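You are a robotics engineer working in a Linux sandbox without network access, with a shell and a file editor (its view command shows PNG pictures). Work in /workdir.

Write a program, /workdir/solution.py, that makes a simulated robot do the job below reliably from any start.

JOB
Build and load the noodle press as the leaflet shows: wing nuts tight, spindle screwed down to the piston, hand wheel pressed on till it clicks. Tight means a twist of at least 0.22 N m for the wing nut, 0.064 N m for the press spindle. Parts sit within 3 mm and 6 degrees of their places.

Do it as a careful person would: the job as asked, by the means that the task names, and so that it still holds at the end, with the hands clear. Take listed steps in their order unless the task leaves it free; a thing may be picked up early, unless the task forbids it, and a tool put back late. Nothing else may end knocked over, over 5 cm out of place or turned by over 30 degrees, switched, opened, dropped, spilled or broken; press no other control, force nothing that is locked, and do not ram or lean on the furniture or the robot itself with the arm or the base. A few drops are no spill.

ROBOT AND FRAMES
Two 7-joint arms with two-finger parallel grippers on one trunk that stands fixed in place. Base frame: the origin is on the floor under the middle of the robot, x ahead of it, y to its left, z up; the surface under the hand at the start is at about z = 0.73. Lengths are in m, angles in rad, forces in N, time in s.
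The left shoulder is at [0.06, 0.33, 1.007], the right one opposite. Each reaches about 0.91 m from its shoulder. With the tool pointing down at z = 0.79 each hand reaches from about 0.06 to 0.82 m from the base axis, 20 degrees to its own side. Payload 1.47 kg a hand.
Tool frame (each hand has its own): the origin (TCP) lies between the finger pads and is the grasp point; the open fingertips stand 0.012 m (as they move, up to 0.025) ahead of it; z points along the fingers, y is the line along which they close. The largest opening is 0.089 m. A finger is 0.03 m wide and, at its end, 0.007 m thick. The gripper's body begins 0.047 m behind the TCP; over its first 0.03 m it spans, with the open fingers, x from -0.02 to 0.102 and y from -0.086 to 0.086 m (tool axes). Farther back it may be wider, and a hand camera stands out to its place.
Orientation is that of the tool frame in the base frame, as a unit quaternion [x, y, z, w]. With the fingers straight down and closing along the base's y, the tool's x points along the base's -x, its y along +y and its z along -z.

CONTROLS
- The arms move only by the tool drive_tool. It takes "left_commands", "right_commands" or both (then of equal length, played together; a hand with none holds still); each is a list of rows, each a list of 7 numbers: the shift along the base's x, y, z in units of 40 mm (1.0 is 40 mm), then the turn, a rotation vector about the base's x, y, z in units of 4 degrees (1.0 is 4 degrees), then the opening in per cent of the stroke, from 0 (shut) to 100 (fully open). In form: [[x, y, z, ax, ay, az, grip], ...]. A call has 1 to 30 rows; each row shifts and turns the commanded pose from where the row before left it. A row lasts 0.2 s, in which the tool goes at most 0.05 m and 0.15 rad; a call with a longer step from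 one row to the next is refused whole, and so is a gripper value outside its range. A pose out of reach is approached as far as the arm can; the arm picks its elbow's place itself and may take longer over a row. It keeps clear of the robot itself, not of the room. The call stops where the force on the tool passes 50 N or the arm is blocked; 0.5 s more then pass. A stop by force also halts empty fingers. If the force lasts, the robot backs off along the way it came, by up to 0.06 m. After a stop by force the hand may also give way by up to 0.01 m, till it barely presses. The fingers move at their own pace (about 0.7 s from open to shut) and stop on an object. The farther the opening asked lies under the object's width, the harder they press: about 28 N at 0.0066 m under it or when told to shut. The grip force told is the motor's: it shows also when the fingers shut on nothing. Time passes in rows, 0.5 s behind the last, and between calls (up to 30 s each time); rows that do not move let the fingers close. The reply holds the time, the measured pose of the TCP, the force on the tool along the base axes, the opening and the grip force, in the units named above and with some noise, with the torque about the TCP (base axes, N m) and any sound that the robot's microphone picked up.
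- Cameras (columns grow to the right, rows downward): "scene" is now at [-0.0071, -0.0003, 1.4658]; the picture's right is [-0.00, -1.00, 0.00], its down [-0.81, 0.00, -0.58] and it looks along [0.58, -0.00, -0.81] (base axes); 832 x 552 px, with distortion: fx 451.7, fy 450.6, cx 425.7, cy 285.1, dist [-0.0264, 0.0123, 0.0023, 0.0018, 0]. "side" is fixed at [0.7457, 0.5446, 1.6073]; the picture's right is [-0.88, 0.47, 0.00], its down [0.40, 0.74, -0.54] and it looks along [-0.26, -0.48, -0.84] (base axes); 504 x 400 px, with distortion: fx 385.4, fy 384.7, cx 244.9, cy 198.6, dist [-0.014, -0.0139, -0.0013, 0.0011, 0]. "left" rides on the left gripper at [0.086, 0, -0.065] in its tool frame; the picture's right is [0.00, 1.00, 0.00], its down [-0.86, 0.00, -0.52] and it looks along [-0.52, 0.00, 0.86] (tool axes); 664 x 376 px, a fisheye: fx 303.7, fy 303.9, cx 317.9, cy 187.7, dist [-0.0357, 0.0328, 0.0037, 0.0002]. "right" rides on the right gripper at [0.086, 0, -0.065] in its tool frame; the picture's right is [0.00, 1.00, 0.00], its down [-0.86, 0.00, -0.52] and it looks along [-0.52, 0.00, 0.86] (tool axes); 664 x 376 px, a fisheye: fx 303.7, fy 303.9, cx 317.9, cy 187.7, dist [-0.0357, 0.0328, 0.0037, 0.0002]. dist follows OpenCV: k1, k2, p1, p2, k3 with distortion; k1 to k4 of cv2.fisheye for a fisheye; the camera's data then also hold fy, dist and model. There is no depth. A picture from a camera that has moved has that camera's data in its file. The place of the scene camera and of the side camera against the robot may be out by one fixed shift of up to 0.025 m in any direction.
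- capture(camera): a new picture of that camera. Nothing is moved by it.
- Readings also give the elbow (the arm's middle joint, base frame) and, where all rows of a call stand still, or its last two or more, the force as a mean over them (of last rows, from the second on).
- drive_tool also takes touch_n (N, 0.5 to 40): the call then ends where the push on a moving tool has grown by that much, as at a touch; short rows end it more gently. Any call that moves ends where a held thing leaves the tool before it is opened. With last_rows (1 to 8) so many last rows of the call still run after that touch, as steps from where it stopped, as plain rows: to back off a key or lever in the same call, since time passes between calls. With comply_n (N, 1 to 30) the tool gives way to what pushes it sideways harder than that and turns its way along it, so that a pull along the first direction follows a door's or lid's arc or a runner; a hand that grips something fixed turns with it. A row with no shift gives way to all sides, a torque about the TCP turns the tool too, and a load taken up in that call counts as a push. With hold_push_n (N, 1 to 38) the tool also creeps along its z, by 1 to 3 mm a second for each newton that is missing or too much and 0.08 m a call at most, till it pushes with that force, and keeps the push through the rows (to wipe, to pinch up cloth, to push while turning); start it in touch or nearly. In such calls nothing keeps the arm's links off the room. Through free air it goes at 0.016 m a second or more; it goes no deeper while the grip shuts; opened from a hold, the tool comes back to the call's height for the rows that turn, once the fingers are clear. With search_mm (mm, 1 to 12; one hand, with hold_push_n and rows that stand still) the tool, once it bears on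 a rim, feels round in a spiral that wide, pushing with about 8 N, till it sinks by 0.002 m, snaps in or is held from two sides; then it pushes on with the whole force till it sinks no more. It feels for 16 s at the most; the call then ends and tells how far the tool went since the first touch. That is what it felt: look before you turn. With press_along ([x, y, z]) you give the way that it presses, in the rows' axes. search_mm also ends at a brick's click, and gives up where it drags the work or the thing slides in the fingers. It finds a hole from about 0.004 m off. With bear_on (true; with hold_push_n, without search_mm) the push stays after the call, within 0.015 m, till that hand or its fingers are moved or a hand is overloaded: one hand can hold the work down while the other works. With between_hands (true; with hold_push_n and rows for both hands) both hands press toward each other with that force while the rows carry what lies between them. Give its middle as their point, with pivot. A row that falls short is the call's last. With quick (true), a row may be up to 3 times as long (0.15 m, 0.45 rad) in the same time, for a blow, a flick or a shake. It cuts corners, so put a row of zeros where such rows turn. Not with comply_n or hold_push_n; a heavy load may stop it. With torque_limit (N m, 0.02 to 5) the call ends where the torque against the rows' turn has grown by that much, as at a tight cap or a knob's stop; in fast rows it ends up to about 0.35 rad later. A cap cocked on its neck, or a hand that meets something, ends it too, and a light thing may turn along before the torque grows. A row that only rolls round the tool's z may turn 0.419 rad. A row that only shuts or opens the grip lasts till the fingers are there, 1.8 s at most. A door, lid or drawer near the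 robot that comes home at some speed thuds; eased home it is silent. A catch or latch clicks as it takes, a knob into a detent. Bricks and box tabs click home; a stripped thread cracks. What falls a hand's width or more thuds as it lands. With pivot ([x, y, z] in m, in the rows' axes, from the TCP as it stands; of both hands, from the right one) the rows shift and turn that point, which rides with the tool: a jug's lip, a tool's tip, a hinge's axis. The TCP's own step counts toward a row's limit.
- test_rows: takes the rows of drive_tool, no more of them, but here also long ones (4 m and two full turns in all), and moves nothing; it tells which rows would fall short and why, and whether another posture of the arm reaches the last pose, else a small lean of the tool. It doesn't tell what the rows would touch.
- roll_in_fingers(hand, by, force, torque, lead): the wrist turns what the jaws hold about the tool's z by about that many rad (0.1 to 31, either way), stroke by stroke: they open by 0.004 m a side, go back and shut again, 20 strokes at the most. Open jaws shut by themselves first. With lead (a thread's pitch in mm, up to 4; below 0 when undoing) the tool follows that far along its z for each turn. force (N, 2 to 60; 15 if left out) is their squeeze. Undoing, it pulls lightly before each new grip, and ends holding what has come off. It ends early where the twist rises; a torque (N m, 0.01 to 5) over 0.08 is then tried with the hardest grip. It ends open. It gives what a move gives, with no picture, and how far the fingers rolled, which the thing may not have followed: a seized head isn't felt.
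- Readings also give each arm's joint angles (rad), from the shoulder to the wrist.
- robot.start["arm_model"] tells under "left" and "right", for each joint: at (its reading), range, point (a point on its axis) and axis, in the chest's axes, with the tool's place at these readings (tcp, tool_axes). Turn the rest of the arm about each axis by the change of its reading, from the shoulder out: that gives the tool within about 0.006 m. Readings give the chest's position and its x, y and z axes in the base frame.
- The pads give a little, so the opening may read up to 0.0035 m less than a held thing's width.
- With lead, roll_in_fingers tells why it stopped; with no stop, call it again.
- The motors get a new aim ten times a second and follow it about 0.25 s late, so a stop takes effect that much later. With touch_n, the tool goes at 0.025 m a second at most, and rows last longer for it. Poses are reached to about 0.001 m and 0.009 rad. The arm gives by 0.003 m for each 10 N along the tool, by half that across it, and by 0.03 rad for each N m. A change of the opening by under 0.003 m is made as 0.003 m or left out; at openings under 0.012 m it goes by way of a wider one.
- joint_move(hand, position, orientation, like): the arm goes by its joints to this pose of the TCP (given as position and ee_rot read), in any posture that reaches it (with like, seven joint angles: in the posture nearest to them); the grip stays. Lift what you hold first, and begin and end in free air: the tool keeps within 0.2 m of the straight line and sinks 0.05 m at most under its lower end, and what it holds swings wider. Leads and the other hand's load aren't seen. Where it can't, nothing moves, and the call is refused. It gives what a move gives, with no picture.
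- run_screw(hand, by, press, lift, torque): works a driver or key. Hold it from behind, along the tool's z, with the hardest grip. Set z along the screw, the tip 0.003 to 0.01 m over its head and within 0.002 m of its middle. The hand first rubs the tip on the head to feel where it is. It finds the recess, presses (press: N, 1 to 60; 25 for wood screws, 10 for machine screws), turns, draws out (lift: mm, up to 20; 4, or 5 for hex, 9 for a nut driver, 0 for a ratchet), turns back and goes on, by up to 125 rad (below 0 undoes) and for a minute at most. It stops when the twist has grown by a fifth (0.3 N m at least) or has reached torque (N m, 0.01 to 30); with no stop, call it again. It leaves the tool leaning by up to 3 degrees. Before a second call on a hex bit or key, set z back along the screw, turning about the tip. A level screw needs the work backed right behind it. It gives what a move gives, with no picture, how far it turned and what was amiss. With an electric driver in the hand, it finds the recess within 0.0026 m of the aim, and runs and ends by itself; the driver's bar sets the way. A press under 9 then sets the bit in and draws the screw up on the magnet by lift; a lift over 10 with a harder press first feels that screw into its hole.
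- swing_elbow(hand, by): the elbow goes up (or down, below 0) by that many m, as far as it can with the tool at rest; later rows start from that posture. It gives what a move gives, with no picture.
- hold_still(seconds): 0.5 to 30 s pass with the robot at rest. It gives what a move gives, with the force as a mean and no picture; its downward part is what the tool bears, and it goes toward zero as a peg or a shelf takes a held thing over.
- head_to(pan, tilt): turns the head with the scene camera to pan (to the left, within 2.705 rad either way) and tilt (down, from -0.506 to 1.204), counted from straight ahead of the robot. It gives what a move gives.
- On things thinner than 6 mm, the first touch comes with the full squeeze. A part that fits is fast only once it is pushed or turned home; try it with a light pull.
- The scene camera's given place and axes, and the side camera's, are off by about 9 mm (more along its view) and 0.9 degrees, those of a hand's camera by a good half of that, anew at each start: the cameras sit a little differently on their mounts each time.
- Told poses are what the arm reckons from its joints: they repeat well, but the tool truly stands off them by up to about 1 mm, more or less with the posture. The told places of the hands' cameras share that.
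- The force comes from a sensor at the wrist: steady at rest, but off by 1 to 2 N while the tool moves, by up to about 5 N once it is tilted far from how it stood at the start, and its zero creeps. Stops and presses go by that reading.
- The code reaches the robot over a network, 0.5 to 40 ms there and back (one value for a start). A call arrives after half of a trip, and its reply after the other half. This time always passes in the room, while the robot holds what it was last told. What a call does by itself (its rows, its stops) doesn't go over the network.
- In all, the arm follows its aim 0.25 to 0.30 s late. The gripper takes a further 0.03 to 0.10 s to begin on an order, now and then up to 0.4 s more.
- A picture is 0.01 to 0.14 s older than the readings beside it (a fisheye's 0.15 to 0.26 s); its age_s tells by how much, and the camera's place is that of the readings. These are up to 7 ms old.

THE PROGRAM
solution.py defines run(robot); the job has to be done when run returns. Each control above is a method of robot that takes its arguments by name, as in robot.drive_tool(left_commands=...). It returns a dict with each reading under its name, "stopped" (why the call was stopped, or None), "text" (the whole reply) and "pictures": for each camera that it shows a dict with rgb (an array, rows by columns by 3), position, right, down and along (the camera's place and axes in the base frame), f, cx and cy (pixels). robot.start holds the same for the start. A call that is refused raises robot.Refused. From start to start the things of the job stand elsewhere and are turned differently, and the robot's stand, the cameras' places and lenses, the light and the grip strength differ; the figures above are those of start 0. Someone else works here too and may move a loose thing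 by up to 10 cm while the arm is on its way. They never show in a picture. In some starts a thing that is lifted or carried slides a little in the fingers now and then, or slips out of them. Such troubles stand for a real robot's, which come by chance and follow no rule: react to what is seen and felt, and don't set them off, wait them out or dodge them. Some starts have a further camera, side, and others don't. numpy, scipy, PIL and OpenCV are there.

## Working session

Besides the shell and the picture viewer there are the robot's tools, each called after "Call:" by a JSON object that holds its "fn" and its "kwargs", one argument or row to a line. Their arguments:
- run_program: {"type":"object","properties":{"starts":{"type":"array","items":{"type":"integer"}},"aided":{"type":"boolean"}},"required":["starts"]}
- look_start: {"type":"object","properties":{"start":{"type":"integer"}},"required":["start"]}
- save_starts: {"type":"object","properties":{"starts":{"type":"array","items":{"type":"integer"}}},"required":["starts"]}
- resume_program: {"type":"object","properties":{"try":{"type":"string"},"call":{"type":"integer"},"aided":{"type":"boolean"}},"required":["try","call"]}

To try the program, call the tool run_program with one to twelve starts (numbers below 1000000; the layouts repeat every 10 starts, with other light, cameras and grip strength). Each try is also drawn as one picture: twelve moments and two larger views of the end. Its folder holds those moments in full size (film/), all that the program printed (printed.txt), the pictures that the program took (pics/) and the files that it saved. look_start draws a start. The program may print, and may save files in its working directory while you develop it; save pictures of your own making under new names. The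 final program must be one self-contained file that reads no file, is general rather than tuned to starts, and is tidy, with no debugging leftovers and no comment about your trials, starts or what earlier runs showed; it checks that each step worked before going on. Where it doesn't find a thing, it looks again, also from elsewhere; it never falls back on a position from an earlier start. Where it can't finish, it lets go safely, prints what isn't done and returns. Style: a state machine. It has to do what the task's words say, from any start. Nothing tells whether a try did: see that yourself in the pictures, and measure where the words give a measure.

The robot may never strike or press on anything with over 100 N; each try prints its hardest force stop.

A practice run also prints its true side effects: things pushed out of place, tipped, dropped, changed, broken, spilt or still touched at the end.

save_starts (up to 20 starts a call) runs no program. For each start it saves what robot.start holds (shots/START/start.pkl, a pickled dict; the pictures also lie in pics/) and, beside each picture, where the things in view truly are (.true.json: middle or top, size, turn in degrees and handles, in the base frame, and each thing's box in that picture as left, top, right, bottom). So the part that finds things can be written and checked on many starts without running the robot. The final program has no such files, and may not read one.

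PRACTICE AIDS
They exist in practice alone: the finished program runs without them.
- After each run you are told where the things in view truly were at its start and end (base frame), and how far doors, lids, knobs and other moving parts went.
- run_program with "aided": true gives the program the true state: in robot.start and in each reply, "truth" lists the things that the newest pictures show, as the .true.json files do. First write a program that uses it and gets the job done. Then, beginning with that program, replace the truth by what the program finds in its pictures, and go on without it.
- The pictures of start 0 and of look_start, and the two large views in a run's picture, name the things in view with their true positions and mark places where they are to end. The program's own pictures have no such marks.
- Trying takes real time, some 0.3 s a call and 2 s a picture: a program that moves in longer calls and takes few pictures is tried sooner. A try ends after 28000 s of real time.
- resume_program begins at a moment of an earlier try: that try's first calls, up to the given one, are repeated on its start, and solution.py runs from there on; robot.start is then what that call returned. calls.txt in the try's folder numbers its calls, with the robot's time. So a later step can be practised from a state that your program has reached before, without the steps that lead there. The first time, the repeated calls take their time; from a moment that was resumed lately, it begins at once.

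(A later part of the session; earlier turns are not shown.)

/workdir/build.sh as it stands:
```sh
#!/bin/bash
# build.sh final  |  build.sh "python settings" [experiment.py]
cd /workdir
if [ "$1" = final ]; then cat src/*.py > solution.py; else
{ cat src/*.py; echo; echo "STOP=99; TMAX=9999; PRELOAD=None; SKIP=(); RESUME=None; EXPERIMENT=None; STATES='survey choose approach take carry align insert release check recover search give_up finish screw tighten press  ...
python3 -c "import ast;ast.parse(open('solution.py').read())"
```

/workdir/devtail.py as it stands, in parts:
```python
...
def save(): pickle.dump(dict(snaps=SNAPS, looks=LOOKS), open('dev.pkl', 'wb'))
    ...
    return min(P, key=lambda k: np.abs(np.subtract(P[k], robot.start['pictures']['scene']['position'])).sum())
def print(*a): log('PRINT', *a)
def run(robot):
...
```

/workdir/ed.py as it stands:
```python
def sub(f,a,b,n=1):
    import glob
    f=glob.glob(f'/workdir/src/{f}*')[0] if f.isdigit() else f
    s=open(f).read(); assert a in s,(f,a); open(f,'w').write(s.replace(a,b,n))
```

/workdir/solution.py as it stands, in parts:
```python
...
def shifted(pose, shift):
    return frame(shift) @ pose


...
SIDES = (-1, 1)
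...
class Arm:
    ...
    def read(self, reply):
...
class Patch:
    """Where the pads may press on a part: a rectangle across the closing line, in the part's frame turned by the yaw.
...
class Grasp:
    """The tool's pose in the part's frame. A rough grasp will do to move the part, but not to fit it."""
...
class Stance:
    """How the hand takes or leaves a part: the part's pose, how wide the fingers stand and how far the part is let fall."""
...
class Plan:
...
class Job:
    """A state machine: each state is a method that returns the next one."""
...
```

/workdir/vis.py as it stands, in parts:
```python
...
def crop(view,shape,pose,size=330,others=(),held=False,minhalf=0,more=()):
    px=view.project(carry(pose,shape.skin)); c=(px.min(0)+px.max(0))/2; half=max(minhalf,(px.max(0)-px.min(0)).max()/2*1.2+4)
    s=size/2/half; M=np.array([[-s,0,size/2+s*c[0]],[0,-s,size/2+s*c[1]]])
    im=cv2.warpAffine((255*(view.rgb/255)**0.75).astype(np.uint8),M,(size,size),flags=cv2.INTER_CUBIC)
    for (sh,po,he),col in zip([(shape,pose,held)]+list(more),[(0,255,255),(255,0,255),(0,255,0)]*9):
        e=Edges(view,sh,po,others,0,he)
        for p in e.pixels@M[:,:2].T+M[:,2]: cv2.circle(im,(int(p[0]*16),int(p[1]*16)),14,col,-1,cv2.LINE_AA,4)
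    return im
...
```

View /workdir/tmp/d90.png

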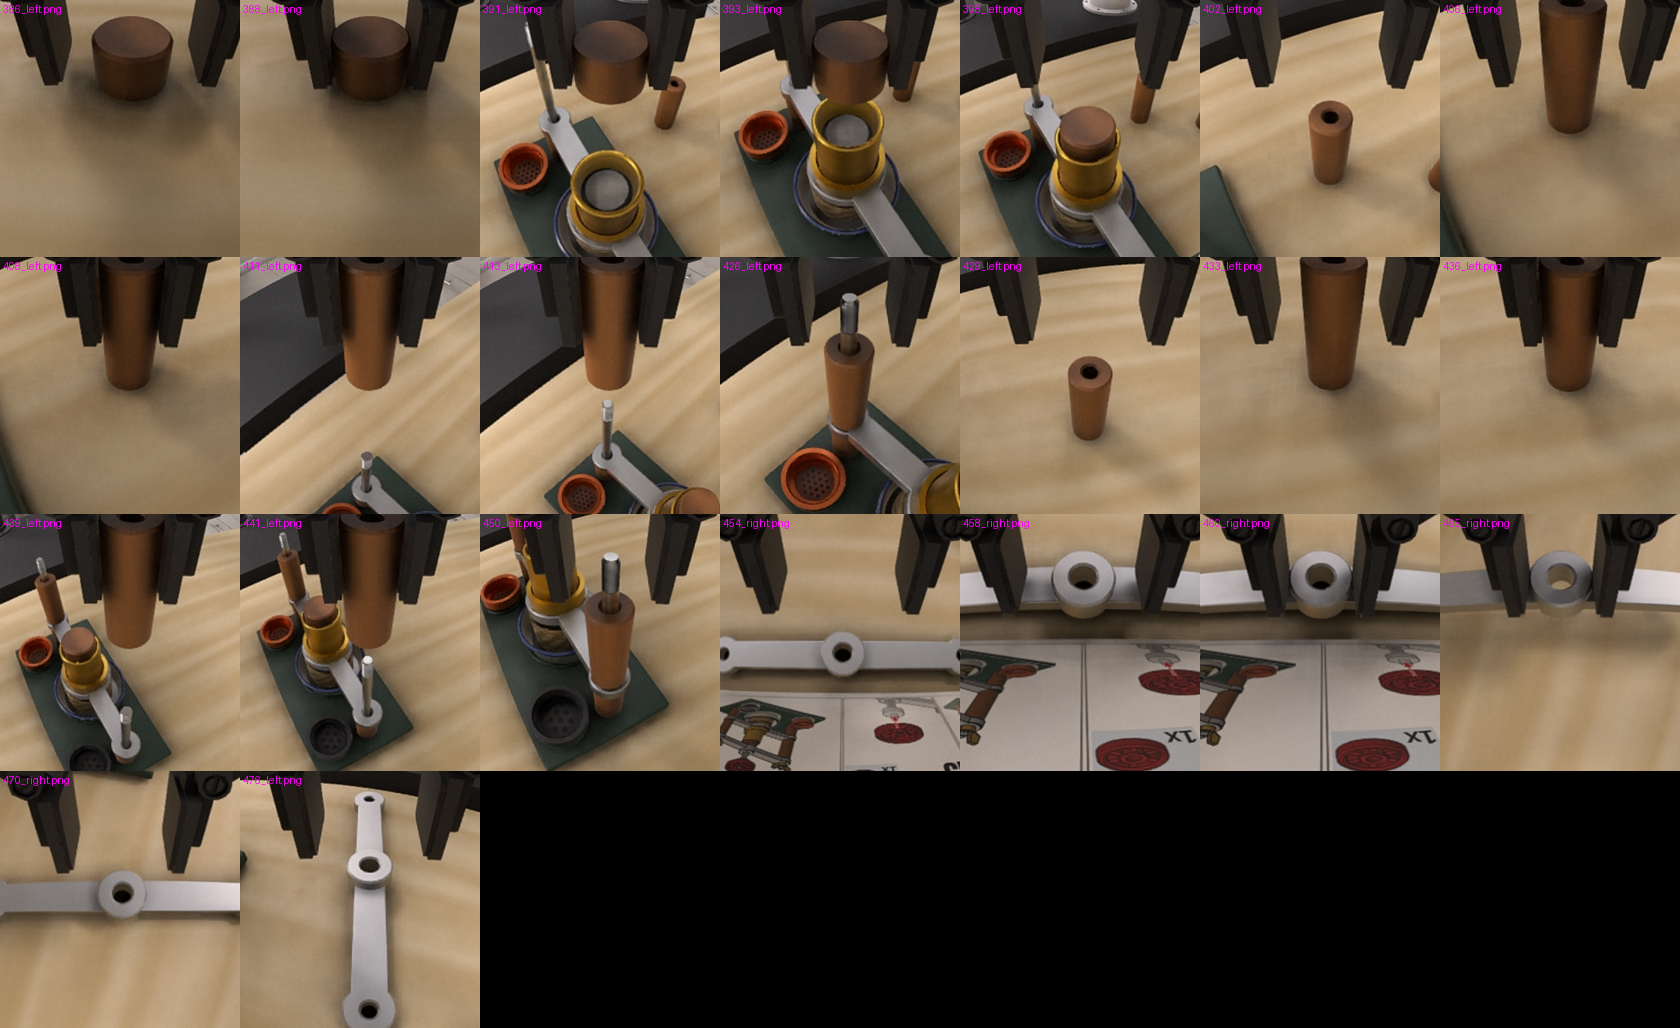

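```bash
cd /workdir && cat src/00_head.py src/20_parts.py src/40_mount.py; sed -n 1,125p src/70_plan.py
```

```text
"""Builds and loads the noodle press as its leaflet shows."""

import contextlib
import functools
import itertools
from dataclasses import dataclass, field, replace

import cv2
import numpy as np
from scipy.optimize import least_squares
from scipy.spatial import cKDTree
from scipy.spatial.transform import Rotation

# ---------------------------------------------------------------- the parts and the hand

TABLE = 0.730
PLATE = 0.014
RING_TOP = PLATE + 0.004
ROD_X, ROD_Y, ROD_TOP = 0.095, 0.013, 0.176
DIE_X, DIE_Y = 0.0885, -0.0315
EYE = 0.012
RIB = 0.024
SIDES = (-1, 1)


def die(colour):
    return Shape(Tube(colour, 0.026, 0.0213, 0.012, 0.024), Tube(colour, 0.0205, 0.017, 0, 0.0119),
                 Tube(colour, 0.017, 0, 0, 0.004, drawn=False))


def cross_piece(outer, inner, height):
    """The yoke or the bridge: a middle ring with a bar and an eye on either side."""
    bars = [box("steel", (side * (outer - 0.004), side * 0.086), (-0.0105, 0.0105), (0, EYE)) for side in SIDES]
    eyes = [Tube("steel", 0.0147, 0.005, 0, EYE, x=side * ROD_X) for side in SIDES]
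    return Shape(Tube("steel", outer, inner, 0, height), *bars, *eyes)


def wing(side):
    corners = [(0.008, 0.001), (0.020, 0.009), (0.021, 0.0215), (0.012, 0.0215), (0.008, 0.010)]
    return Prism("brass", [(side * x, z) for x, z in corners], -0.002, 0.002)


SHAPES = {
    "base": Shape(Tube("green", 0.0425, 0.0395, PLATE, RING_TOP - 0.001, y=ROD_Y),
                  box("green", (-0.125, 0.125), (-0.065, 0.065), (0, PLATE - 0.002)),
                  box("green", (-0.123, 0.123), (-0.063, 0.063), (0.001, PLATE), drawn=False),
                  *[Tube("green", 0.0252, 0.022, PLATE, RING_TOP, side * DIE_X, DIE_Y) for side in SIDES],
                  *[Tube("chrome", 0.004, 0, PLATE, ROD_TOP, side * ROD_X, ROD_Y) for side in SIDES]),
    "rod": Shape(Tube("chrome", 0.004, 0, PLATE, ROD_TOP)),
    "stand": Shape(Tube("beech", 0.018, 0.0067, 0.012, 0.041, x=0.045),
                   box("beech", (-0.085, 0.085), (-0.035, 0.035), (0, 0.012)),
                   box("beech", (-0.046, -0.034), (-0.028, 0.028), (0.012, RIB))),
    "bowl": Shape(Tube("blue", 0.045, 0.042, 0.026, 0.029), Tube("white", 0.043, 0.040, 0.016, 0.0259, drawn=False),
                  Tube("white", 0.040, 0.037, 0.003, 0.016, drawn=False), Tube("white", 0.037, 0, 0, 0.003, drawn=False)),
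    "sieve": Shape(Tube("bamboo", 0.0295, 0.0265, 0, 0.038), Tube("bamboo", 0.0264, 0, 0.001, 0.003, drawn=False)),
    "short pillar": Shape(Tube("walnut", 0.0123, 0.005, 0, 0.050)),
    "long pillar": Shape(Tube("walnut", 0.0123, 0.005, 0, 0.070)),
    "yoke": cross_piece(0.0293, 0.0217, EYE),
    "bridge": cross_piece(0.016, 0.0065, 0.020),
    "brass die": die("brass"),
    "copper die": die("copper"),
    "black die": die("black"),
    "seal": Shape(Tube("red", 0.020, 0.017, 0, 0.004)),
    "barrel": Shape(Tube("brass", 0.020, 0.0173, 0, 0.050)),
    "dough": Shape(Tube("white", 0.016, 0, 0.003, 0.045), Tube("white", 0.013, 0, 0, 0.048)),
    "piston": Shape(Tube("walnut", 0.0165, 0, 0, 0.024)),
    "wing nut": Shape(Tube("brass", 0.009, 0.0043, 0, 0.010), wing(-1), wing(1)),
    "spindle": Shape(Tube("chrome", 0.014, 0, 0.0521, 0.064), Tube("chrome", 0.005, 0, 0, 0.016),
                     Tube("chrome", 0.006, 0, 0.016, 0.052), Tube("chrome", 0.0048, 0, 0.0641, 0.075)),
    "wheel": Shape(Tube("red", 0.0288, 0.022, 0.002, 0.0118), Tube("red", 0.0268, 0.024, 0.012, 0.014),
                   Tube("red", 0.011, 0.006, 0, 0.014), Tube("red", 0.0218, 0.0112, 0.001, 0.008, drawn=False)),
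    "leaflet": Shape(Prism("white", [(0, 0), (0.165, 0), (0.165, 0.286)], -0.212, 0.212)),
}

# Brightness, red over green and green over blue of each material, as logarithms against the table's: middle and spread.
TINTS = {
    "table": ((-0.2, 0.01, 0.02), (0.5, 0.05, 0.09)),
    "side table": ((-0.3, -0.40, -0.10), (0.5, 0.10, 0.10)),
    "brass": ((-0.70, 0.15, 0.65), (0.6, 0.12, 0.28)),
    "copper": ((-0.90, 0.52, 0.23), (0.6, 0.18, 0.20)),
    "black": ((-1.20, -0.10, -0.26), (0.6, 0.08, 0.12)),
    "steel": ((-0.25, -0.10, -0.24), (0.6, 0.05, 0.08)),
    "chrome": ((-0.35, -0.08, -0.17), (0.6, 0.05, 0.09)),
    "white": ((0.00, -0.07, -0.17), (0.4, 0.04, 0.06)),
    "blue": ((-0.30, -0.11, -0.33), (0.5, 0.06, 0.12)),
    "walnut": ((-0.65, 0.24, 0.13), (0.5, 0.08, 0.12)),
    "red": ((-0.85, 0.75, -0.08), (0.5, 0.30, 0.18)),
    "bamboo": ((-0.70, 0.08, 0.16), (0.4, 0.05, 0.10)),
    "beech": ((-0.30, 0.14, 0.10), (0.4, 0.07, 0.10)),
    "green": ((-0.90, -0.32, -0.14), (0.5, 0.08, 0.10)),
}


def likeness(tint, colour):
    middle, spread = TINTS[colour]
    return np.exp((tint - np.float32(middle)) ** 2 @ (-0.5 / np.float32(spread) ** 2))


@dataclass(eq=False)
class Thing:
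    kind: str
    pose: np.ndarray
    score: float = 0.0
    missing: bool = False

    @property
    def shape(self):
        return SHAPES[self.kind]

    @property
    def middle(self):
        return carry(self.pose, self.shape.middle)

    @property
    def skin(self):
        return carry(self.pose, self.shape.skin)

    @property
    def sunk(self):
        """How deep the thing would be in the table."""
        return max(TABLE - self.skin[:, 2].min(), 0.0)

    def holds(self, points, margin=0.0):
        return self.shape.holds(carry(np.linalg.inv(self.pose), points), margin)


FULL_OPENING = 0.089
FINGERS = [4, 5, 8, 9]
PAD_SETBACK = 0.0015


def fingertip(opening):
    """How far the fingertips stand ahead of the TCP: the fingers swing on links."""
    return np.sqrt(0.055 ** 2 - (opening / 2 - 0.009) ** 2) - 0.0296


@functools.cache
def hand_shape(opening_mm):
    half, tip = opening_mm / 2000, fingertip(opening_mm / 1000)
    knuckle = np.interp(half, (0, 0.0155, 0.029, 0.0445), (0.055, 0.068, 0.077, 0.087))
    solids = [Prism("dark", [(-0.022, -0.047), (0.022, -0.047), (0.038, -0.14), (0.038, -0.17), (-0.038, -0.17),
                             (-0.038, -0.14)], -0.053, 0.053),
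              box("dark", (-0.058, -0.028), (-0.018, 0.018), (-0.135, -0.087)),
              Prism("dark", [(0.076, -0.076), (0.098, -0.063), (0.113, -0.088), (0.091, -0.101)], -0.014, 0.014),
              Prism("dark", [(0.036, -0.116), (0.082, -0.089), (0.088, -0.098), (0.038, -0.129)], -0.006, 0.006)]
    for side in SIDES:
        solids += [box("dark", (-0.015, 0.015), (side * half, side * (half + 0.007)), (tip - 0.008, tip)),
                   box("dark", (-0.016, 0.016), (side * half, side * (half + 0.013)), (tip - 0.045, tip - 0.008)),
                   box("dark", (-0.015, 0.015), (side * half, side * (half + 0.026)), (tip - 0.066, tip - 0.042)),
                   box("dark", (-0.009, 0.009), (side * (half + 0.02), side * knuckle), (tip - 0.092, tip - 0.056))]
    return Shape(*solids)


@functools.cache
def finger_shape(opening_mm):
    return Shape(*hand_shape(opening_mm).solids[4:])


# ---------------------------------------------------------------- how a camera sits on its mount

def matched_rays(views):
    """For each spot that two views both show: the two views' numbers and their rays toward it."""
    sift = cv2.SIFT_create(contrastThreshold=0.02, enable_precise_upscale=True)
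    found = [sift.detectAndCompute(cv2.cvtColor(v.rgb, cv2.COLOR_RGB2GRAY), v.open_sky) for v in views]
    rays = [view.rays(cv2.KeyPoint_convert(spots)) for view, (spots, _) in zip(views, found)]
    pairs = [(i, j, rays[i][best.queryIdx], rays[j][best.trainIdx])
             for i, j in itertools.combinations(range(len(views)), 2)
             for best, second in cv2.BFMatcher().knnMatch(found[i][1], found[j][1], k=2)
             if best.distance < 0.75 * second.distance]
    return [np.array(column) for column in zip(*pairs)]


def mount_error(views):
    """The correction to the camera's pose that makes the rays of its views meet."""
    first, second, first_rays, second_rays = matched_rays(views)
    told = np.array([view.pose for view in views])

    def misses(twist):
        poses = told @ twisted(np.eye(4), twist)
        a = np.einsum("nij,nj->ni", poses[first, :3, :3], first_rays)
        b = np.einsum("nij,nj->ni", poses[second, :3, :3], second_rays)
        between = poses[second, :3, 3] - poses[first, :3, 3]
        spread = np.sqrt((np.cross(a, between) ** 2 + np.cross(b, between) ** 2).sum(1))
        return views[0].focal[0] * (np.cross(a, b) * between).sum(1) / spread

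    twist = np.zeros(6)
    for gate, scale in ((25, 3), (5, 1), (2.5, 0.5)):
        kept = np.abs(misses(twist)) < gate
        twist = least_squares(lambda x: misses(x)[kept], twist, loss="cauchy", f_scale=scale, x_scale=1e-3).x
    return twisted(np.eye(4), twist)


def landmarks(views):
    """The points of the room on which two views agree."""
    first, second, first_rays, second_rays = matched_rays(views)
    poses = np.array([view.pose for view in views])
    a = np.einsum("nij,nj->ni", poses[first, :3, :3], first_rays)
    b = np.einsum("nij,nj->ni", poses[second, :3, :3], second_rays)
    between, normal = poses[second, :3, 3] - poses[first, :3, 3], np.cross(a, b)
    sine = np.linalg.norm(normal, axis=1) + 1e-9
    depth = (np.cross(between, b) * normal).sum(1) / sine ** 2
    good = (np.abs((between * normal).sum(1)) < 0.002 * sine) & (depth > 0) & (sine > 0.17)
    return (poses[first, :3, 3] + depth[:, None] * a)[good]


def find_leaflet(views):
    """The leaflet is the sloping plane that holds the most landmarks."""
    points = landmarks(views)
    points = points[(points[:, 2] > TABLE + 0.025) & (np.abs(points[:, 1]) < 0.42)]
    samples = points[RANDOM.integers(len(points), size=(300, 3))]
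    normals = np.cross(samples[:, 1] - samples[:, 0], samples[:, 2] - samples[:, 0])
    normals /= np.linalg.norm(normals, axis=1, keepdims=True) + 1e-12
    near = np.abs(points @ normals.T - (samples[:, 0] * normals).sum(1)) < 0.002
    points = points[near[:, (near.sum(0) * (np.abs(normals[:, 2]) > 0.2)).argmax()]]
    points = points[cKDTree(points).query(points, 12)[0][:, -1] < 0.025]
    middle = points.mean(0)
    normal = np.linalg.svd(points - middle, full_matrices=False)[2][2]
    normal *= np.sign(normal[0])
    pose = standing(middle[0], middle[1], TABLE, np.degrees(np.arctan2(normal[1], normal[0])))
    across = (points - middle) @ pose[:3, 1]
    foot = (middle[2] - TABLE) * normal[2] / np.linalg.norm(normal[:2])
    return Thing("leaflet", pose @ frame((foot, (across.min() + across.max()) / 2, 0)))


# ---------------------------------------------------------------- grasps

@dataclass(frozen=True)
class Patch:
    """Where the pads may press on a part: a rectangle across the closing line, in the part's frame turned by the yaw.
    The pads must cover the least height of it; from the side, the fingertips reach past it by the depth.
    A soft part has an opening of its own to shut to."""
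    width: float
    zs: tuple
    xs: tuple = (0.0, 0.0)
    y: float = 0.0
    yaw: float = 0.0
    roll: float = 0.0
    cost: float = 0.0
    least: float = 0.0045
    depth: float = 0.008
    shut: float = 0.0
    rough: bool = False


@dataclass(frozen=True, eq=False)
class Grasp:
    """The tool's pose in the part's frame. A rough grasp will do to move the part, but not to fit it."""
    pose: np.ndarray
    width: float
    cost: float
    shut: float = 0.0
    rough: bool = False
    by_wall: bool = False


def bar_patches(nearest):
    return [Patch(0.021, (0.001, EYE), (x - 0.014, x + 0.014), roll=roll, cost=5 * abs(x), least=least, rough=bool(roll))
            for middle in (nearest, 0.063) for x in (-middle, middle) for roll, least in ((0, 0.005), (-11, 0.003), (11, 0.003))]


REVERSIBLE = ("short pillar", "long pillar", "barrel", "dough", "piston", "seal", "yoke")
FITTED_FROM_ABOVE = ("wing nut", "spindle", "wheel")
DIE_PATCHES = [Patch(0.052, (0.0135, 0.024)), Patch(0.041, (0.0, 0.011), cost=1.0, rough=True)]
PATCHES = {
    "bowl": [Patch(0.006, (0.014, 0.029), y=side * 0.0405, roll=-side * 12) for side in SIDES] + [Patch(0.079, (0.003, 0.016), cost=1.0, rough=True)],
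    "sieve": [Patch(0.059, (0.005, 0.038))],
    "short pillar": [Patch(0.0246, (0.015, 0.050))],
    "long pillar": [Patch(0.0246, (0.030, 0.070))],
    "yoke": bar_patches(0.047),
    "bridge": [*bar_patches(0.034), Patch(0.032, (0.0125, 0.020), yaw=90, least=0.0035, rough=True),
               *[Patch(0.032, (0.002, 0.020), roll=roll, cost=abs(roll) / 25, least=0.008, rough=True) for roll in (-20, 0, 20)]],
    "brass die": DIE_PATCHES,
    "copper die": DIE_PATCHES,
    "black die": DIE_PATCHES,
    "seal": [Patch(0.040, (-0.006, 0.004), yaw=90, least=0.007, shut=0.017, rough=True)],
    "barrel": [Patch(0.040, (0.015, 0.050))],
    "dough": [Patch(0.032, (0.025, 0.046), shut=0.0272)],
    "piston": [Patch(0.033, (0.004, 0.024))],
    "wing nut": [Patch(0.018, (0.0015, 0.010), least=0.003),
                 *[Patch(0.041, (0.009, 0.021), yaw=yaw, cost=0.5, depth=0.004, rough=True) for yaw in (80, 90, 100)]],
    "spindle": [Patch(0.028, (0.052, 0.064)), Patch(0.012, (0.010, 0.048), cost=1.0, rough=True)],
    "wheel": [Patch(0.058, (0.002, 0.013))],
}

# The seal keeps its shape only when taken by its wall, one finger inside it, whose corners then bear on the ring.
WALL_WIDTH = 0.0112
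WALL_GRASP = Grasp(pointing((0, 0.020 - WALL_WIDTH / 2, 0.0015 + fingertip(WALL_WIDTH)), 0), WALL_WIDTH, 1.0, by_wall=True)


def covered_height(patch, tips):
    """How much of the patch the pads cover with the fingertips at this pose: its mean height, on the worse side."""
    xs, zs = spaced(*patch.xs, 0.002), spaced(*patch.zs, 0.0005)
    local = carry(np.linalg.inv(tips), grid(patch.y + patch.width / 2 * np.array(SIDES), xs, zs)[:, [1, 0, 2]])
    covered = (np.abs(local[:, 0]) < 0.0145) & (local[:, 2] < -PAD_SETBACK) & (local[:, 2] > -0.03)
    return np.ptp(patch.zs) * covered.reshape(2, -1).mean(1).min()


@functools.cache
def grasps(kind, fallen):
    """All the ways to hold a part, the surest first. The more of a patch the pads cover, the surer the hold."""
    found, itself = [WALL_GRASP] * (kind == "seal"), Obstacles(SHAPES[kind].skin)
    widest = 180 if fallen else 112.5 if SHAPES[kind].round else 52.5
    leans = np.arange(-widest, widest + 1, 7.5)
    for patch in PATCHES[kind]:
        tall = np.ptp(patch.zs) > 0.025
        for lean, aside, height in itertools.product(leans, [0] if tall else [0, -0.007, 0.007, -0.011, 0.011],
                                                     np.arange(*patch.zs, 0.006 if tall else 0.002)):
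            deeper = min(patch.depth, 0.4 * patch.width) * (55 < abs(lean) < 125)
            tips = pointing((np.mean(patch.xs), patch.y, height), 0, lean, patch.roll) @ frame((aside, 0, deeper))
            pose = turn("z", patch.yaw) @ tips @ frame((0, 0, -fingertip(patch.width)))
            covered = covered_height(patch, tips)
            if covered > patch.least and itself.room(pose[None], patch.width + 0.005).min() > 0.0005:
                rough = patch.rough or (kind in FITTED_FROM_ABOVE and (lean, aside) != (0, 0))
                found.append(Grasp(pose, patch.width, patch.cost + 3 * np.exp(-covered / 0.007) + 25 * abs(aside), patch.shut, rough))
    return sorted(found, key=lambda grasp: grasp.cost)


def alike_poses(kind, pose):
    """The poses in which the part looks the same as in this one."""
    shape, poses = SHAPES[kind], [pose]
    if kind in REVERSIBLE and tilt_of(pose) > 45:
        poses.append(pose @ frame(shape.high[2] * UP) @ turn("x", 180))
    if shape.round and tilt_of(pose) > 5:
        poses = [pose @ turn("z", np.degrees(np.arctan2(pose[2, 1], pose[2, 0]))) for pose in poses]
    return np.array([pose @ turn("z", yaw) for pose in poses for yaw in range(0, 360, 15 if shape.round else 180)])


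# ---------------------------------------------------------------- room to move

ROOMY, SAFE = 0.025, 0.012
HOVER = 0.07
GROUND = 0.0012
CRUISING_HEIGHT = TABLE + 0.125


class Obstacles:
    """Points on everything that the hand must keep clear of."""

    def __init__(self, points):
        self.points = points

    def around(self, place, radius=0.25):
        return Obstacles(self.points[(np.abs(self.points - place).max(1) < radius) | (self.points[:, 2] > TABLE + 0.15)])

    def sparse(self):
        cells = np.floor(self.points / 0.012).astype(int) @ (1, 1000, 1000000)
        return Obstacles(self.points[np.unique(cells, return_index=True)[1]])
```

```bash
cd /workdir && python3 -m pyflakes solution.py 2>&1 | head; grep -n -i -E "open\(|pickle|truth|start [0-9]|trial|debug|TODO|earlier run" solution.py | head; awk '{ if (length($0)>140) c++ } END { print c+0, "lines over 140" }' solution.py; for k in 90 91 92 93 94 95 96 97 98 99; do echo "$k: $(cat runs/044_start$k/printed.txt | cut -c1-70 | tr '\n' '|')"; done
```

```text
python3.13: No module named pyflakes
578:            trials = grid(*[spaced(-scan, scan, pitch)] * 2)
581:            trials = np.pad(trials, ((0, 0), (0, len(freedoms) - 2)))
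584:                scores = agreement(offsets[few], weights[few], trials @ jacobian[few].T, blur).max(2).mean(1)
585:                leaders = trials[np.argsort(-scores)[:10]]
586:                trials = np.vstack([leaders, np.repeat(leaders, 25, 0) + narrowing * spread * noise(250, len(freedoms))])
2 lines over 140
90: barrel: stopped in row 4 (left hand): the held thing left the tool; th|
91: piston: the part is no longer where it was|bridge: the fingers did not shut on the part|
92: 
93: yoke: the part is no longer where it was|wing nut: stopped in row 13 (right hand): the held thing left the tool|
94: 
95: bowl: the part is no longer where it was|
96: piston: the part has swung in the fingers|
97: 
98: brass die: the part is no longer where it was|
99: brass die: the part is no longer where it was|
```

```bash
cd /workdir && python3 - <<'EOF'
import glob
from PIL import Image, ImageDraw
fs=sorted([f for f in glob.glob(f'runs/044_start91/pics/*.png')],key=lambda f:int(f.split('/')[-1].split('_')[0]))
fs=[f for f in fs if 440<int(f.split('/')[-1].split('_')[0])<560]
print(len(fs))
ims=[]
for f in fs:
    im=Image.open(f).convert('RGB').rotate(180)
    w,h=im.size
    im=im.crop((w//2-190,0,w//2+210,320)).resize((280,224),Image.LANCZOS)
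    ImageDraw.Draw(im).text((3,3),f.split("/")[-1],fill=(255,0,255))
    ims.append(im)
W=Image.new('RGB',(280*6,224*((len(ims)+5)//6)))
for i,im in enumerate(ims): W.paste(im,(i%6*280,i//6*224))
W.save('tmp/d91.png')
EOF
```

```text
31
```

View /workdir/tmp/d91.png

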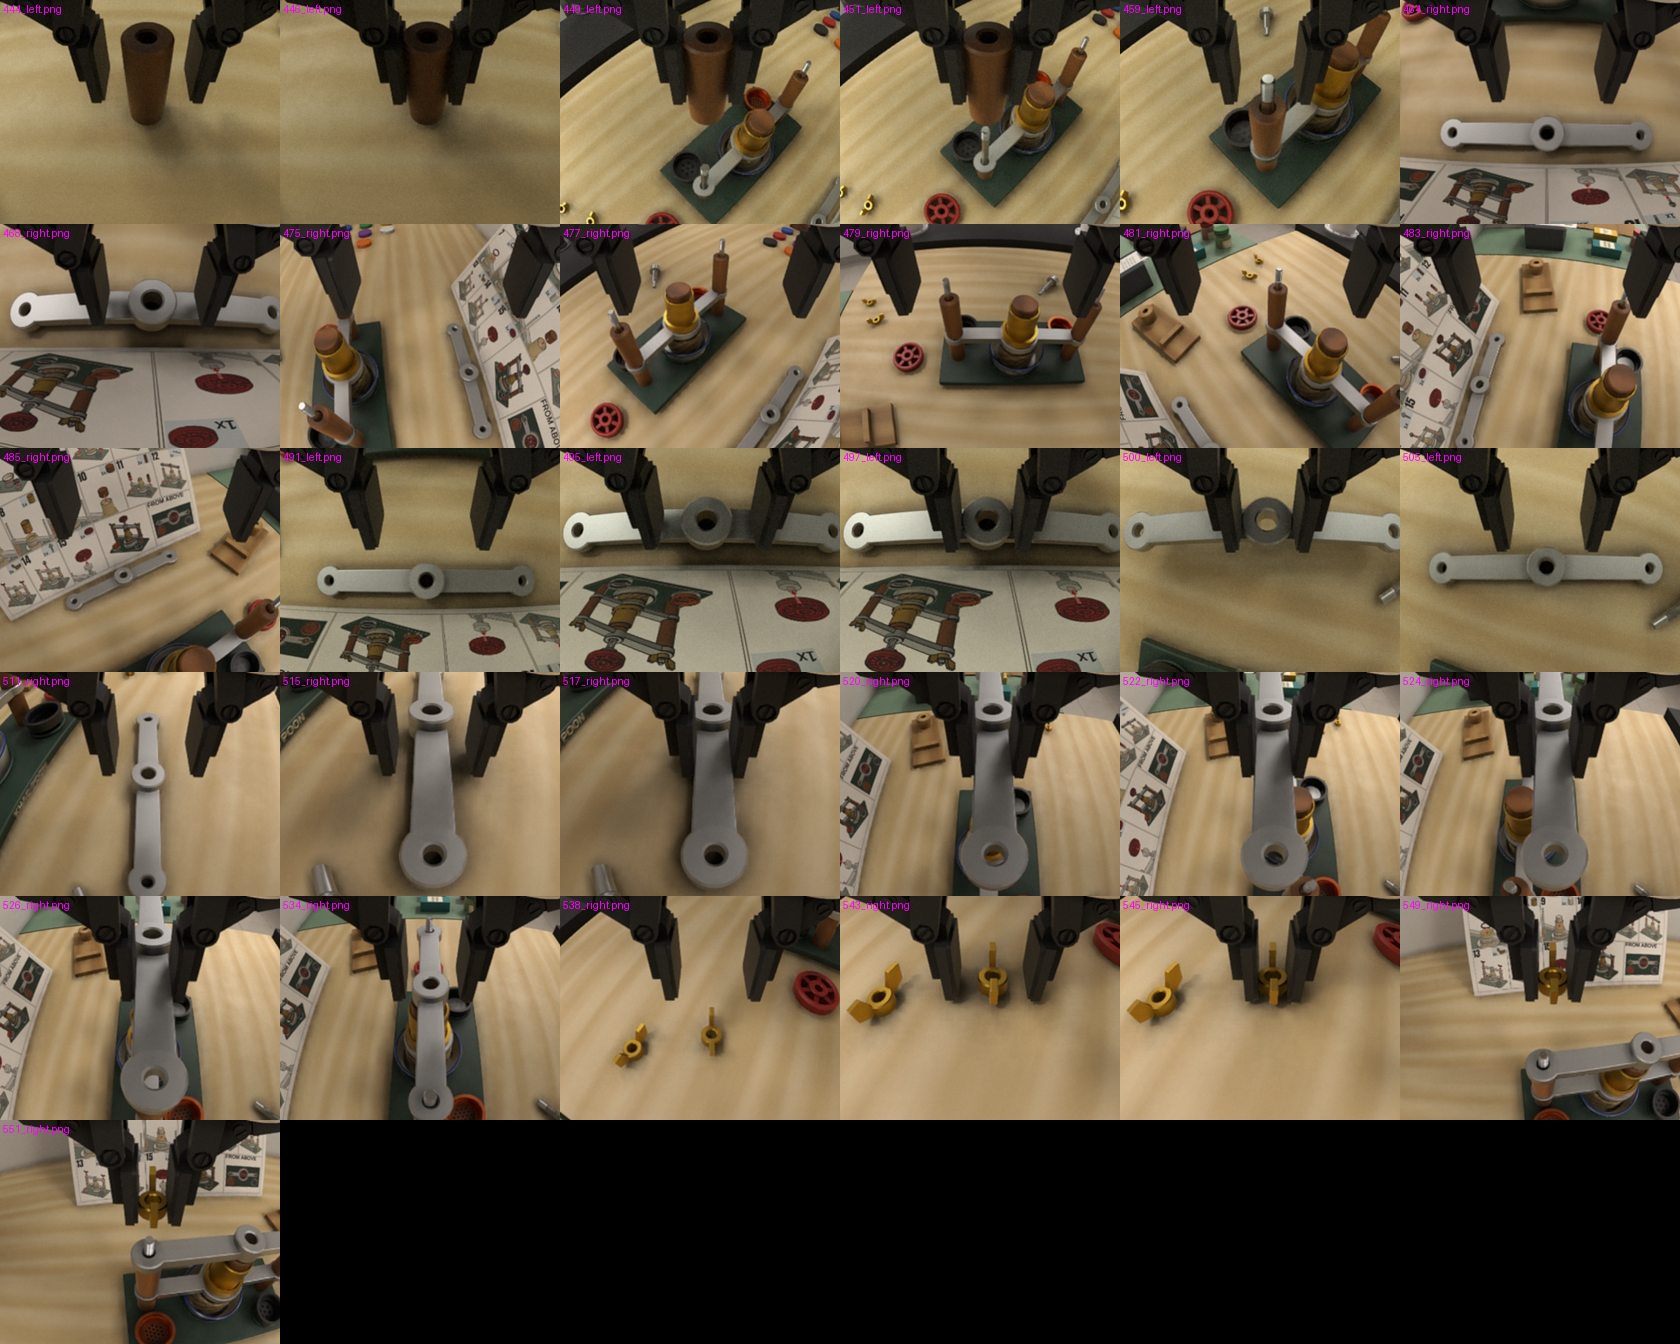

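```bash
cd /workdir && cmp solution.py tmp/solution_v044.py && echo "solution.py = tested v044"; cat src/*.py | cmp - solution.py && echo "src = solution"; ls -d runs/04[3-9]* | tr '\n' ' '; sed -n '570,592p' solution.py; awk 'length($0)>140 {print FILENAME":"NR": "$0}' solution.py
```

```text
solution.py = tested v044
src = solution
runs/043_start84 runs/044_start90 runs/044_start91 runs/044_start92 runs/044_start93 runs/044_start94 runs/044_start95 runs/044_start96 runs/044_start97 runs/044_start98 runs/044_start99         edges = [Edges(view, shape, pose, others, scan, held) for view in views]
        offsets, weights = np.vstack([e.offsets for e in edges]), np.vstack([e.weights for e in edges])
        if len(offsets) < 12:
            return pose, 0.0
        jacobian = np.vstack([e.jacobian(pose[:3, 3]) for e in edges]) @ freedoms.T
        step = np.zeros(len(freedoms))
        if scan > 0.0015:
            pitch = max(0.0007, scan / 8)
            trials = grid(*[spaced(-scan, scan, pitch)] * 2)
            few = slice(None, None, 1 + len(offsets) // 400)
            blur = max(1.0, 0.6 * pitch * np.concatenate([e.scale for e in edges]).mean())
            trials = np.pad(trials, ((0, 0), (0, len(freedoms) - 2)))
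            spread = np.where(turning, scan / shape.radius, scan) / 2
            for narrowing in (1.0, 0.5, 0.25, 0.0) if len(freedoms) > 2 else (0.0,):
                scores = agreement(offsets[few], weights[few], trials @ jacobian[few].T, blur).max(2).mean(1)
                leaders = trials[np.argsort(-scores)[:10]]
                trials = np.vstack([leaders, np.repeat(leaders, 25, 0) + narrowing * spread * noise(250, len(freedoms))])
            step = leaders[0]
        stiffness = np.where(turning, 1 / 0.1 ** 2, 1 / 0.003 ** 2)
        step = aligned(jacobian, offsets, weights, step, stiffness, [2.0] * 4 + [1.4] * 4 + [1.0] * 5 if scan else [0.9] * 5)
        pose = twisted(pose, step @ freedoms)
        score = float(agreement(offsets, weights, jacobian @ step, 1.0).max(1).mean())
    return pose, score
solution.py:1162:     "bowl": [Patch(0.006, (0.014, 0.029), y=side * 0.0405, roll=-side * 12) for side in SIDES] + [Patch(0.079, (0.003, 0.016), cost=1.0, rough=True)],
solution.py:1464:                     return Plan(arm, self.thing, Grasp(np.linalg.inv(pose) @ start, 0, 0), Stance(0, pose), Stance(0, shifted(pose, stroke)), None)
```

```bash
cd /workdir && export OMP_NUM_THREADS=1 OPENBLAS_NUM_THREADS=1 && cat > /tmp/e1.py <<'EOF'
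from ed import sub
sub('90', """    def run(self, state=None):
        state = state or self.survey
""", """    def run(self):
        state = self.survey
""")
sub('70', """ for side in SIDES] + [Patch(0.079, (0.003, 0.016), cost=1.0, rough=True)],""", """ for side in SIDES),
             Patch(0.079, (0.003, 0.016), cost=1.0, rough=True)],""")
sub('70', """    "bowl": [Patch(0.006,""", """    "bowl": [*(Patch(0.006,""")
sub('70', """                    pose = self.thing.pose
                    return Plan(arm, self.thing, Grasp(np.linalg.inv(pose) @ start, 0, 0), Stance(0, pose), Stance(0, shifted(pose, stroke)), None)""",
"""                    pose = self.thing.pose
                    grasp = Grasp(np.linalg.inv(pose) @ start, 0, 0)
                    return Plan(arm, self.thing, grasp, Stance(0, pose), Stance(0, shifted(pose, stroke)), None)""")
EOF
PYTHONPATH=$PYTHONPATH:/workdir python3 /tmp/e1.py && sed -i 's/\btrials\b/guesses/g' src/30_view.py && python3 - <<'EOF'
s=open('/workdir/devtail.py').read()
s=s.replace("def print(*a): log", """_run = Job.run
def run_from(self, state=None):
    def first():
        del self.survey
        return state or self.survey
    self.survey = first; _run(self)
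Job.run = run_from
def print(*a): log""")
open('/workdir/devtail.py','w').write(s)
EOF
./build.sh final && diff tmp/solution_v044.py solution.py; grep -n "\.run(" fuzz.py mock.py | cut -c1-160
python3 - <<'EOF'
import runpy
a,b=(runpy.run_path(f) for f in ('/workdir/tmp/solution_v044.py','/workdir/solution.py'))
print('patches equal:', repr(a['PATCHES'])==repr(b['PATCHES']))
EOF
```

```text
578c578
<             trials = grid(*[spaced(-scan, scan, pitch)] * 2)
---
>             guesses = grid(*[spaced(-scan, scan, pitch)] * 2)
581c581
<             trials = np.pad(trials, ((0, 0), (0, len(freedoms) - 2)))
---
>             guesses = np.pad(guesses, ((0, 0), (0, len(freedoms) - 2)))
584,586c584,586
<                 scores = agreement(offsets[few], weights[few], trials @ jacobian[few].T, blur).max(2).mean(1)
<                 leaders = trials[np.argsort(-scores)[:10]]
<                 trials = np.vstack([leaders, np.repeat(leaders, 25, 0) + narrowing * spread * noise(250, len(freedoms))])
---
>                 scores = agreement(offsets[few], weights[few], guesses @ jacobian[few].T, blur).max(2).mean(1)
>                 leaders = guesses[np.argsort(-scores)[:10]]
>                 guesses = np.vstack([leaders, np.repeat(leaders, 25, 0) + narrowing * spread * noise(250, len(freedoms))])
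1162c1162,1163
<     "bowl": [Patch(0.006, (0.014, 0.029), y=side * 0.0405, roll=-side * 12) for side in SIDES] + [Patch(0.079, (0.003, 0.016), cost=1.0, rough=True)],
---
>     "bowl": [*(Patch(0.006, (0.014, 0.029), y=side * 0.0405, roll=-side * 12) for side in SIDES),
>              Patch(0.079, (0.003, 0.016), cost=1.0, rough=True)],
1464c1465,1466
<                     return Plan(arm, self.thing, Grasp(np.linalg.inv(pose) @ start, 0, 0), Stance(0, pose), Stance(0, shifted(pose, stroke)), None)
---
>                     grasp = Grasp(np.linalg.inv(pose) @ start, 0, 0)
>                     return Plan(arm, self.thing, grasp, Stance(0, pose), Stance(0, shifted(pose, stroke)), None)
1761,1762c1763,1764
<     def run(self, state=None):
<         state = state or self.survey
---
>     def run(self):
>         state = self.survey
fuzz.py:103:    try: J.run(J.choose)
mock.py:47:    try: J.run(J.choose)
patches equal: True
```

```bash
cd /workdir && cp solution.py tmp/solution_v045.py
```

```text
(no output)
```

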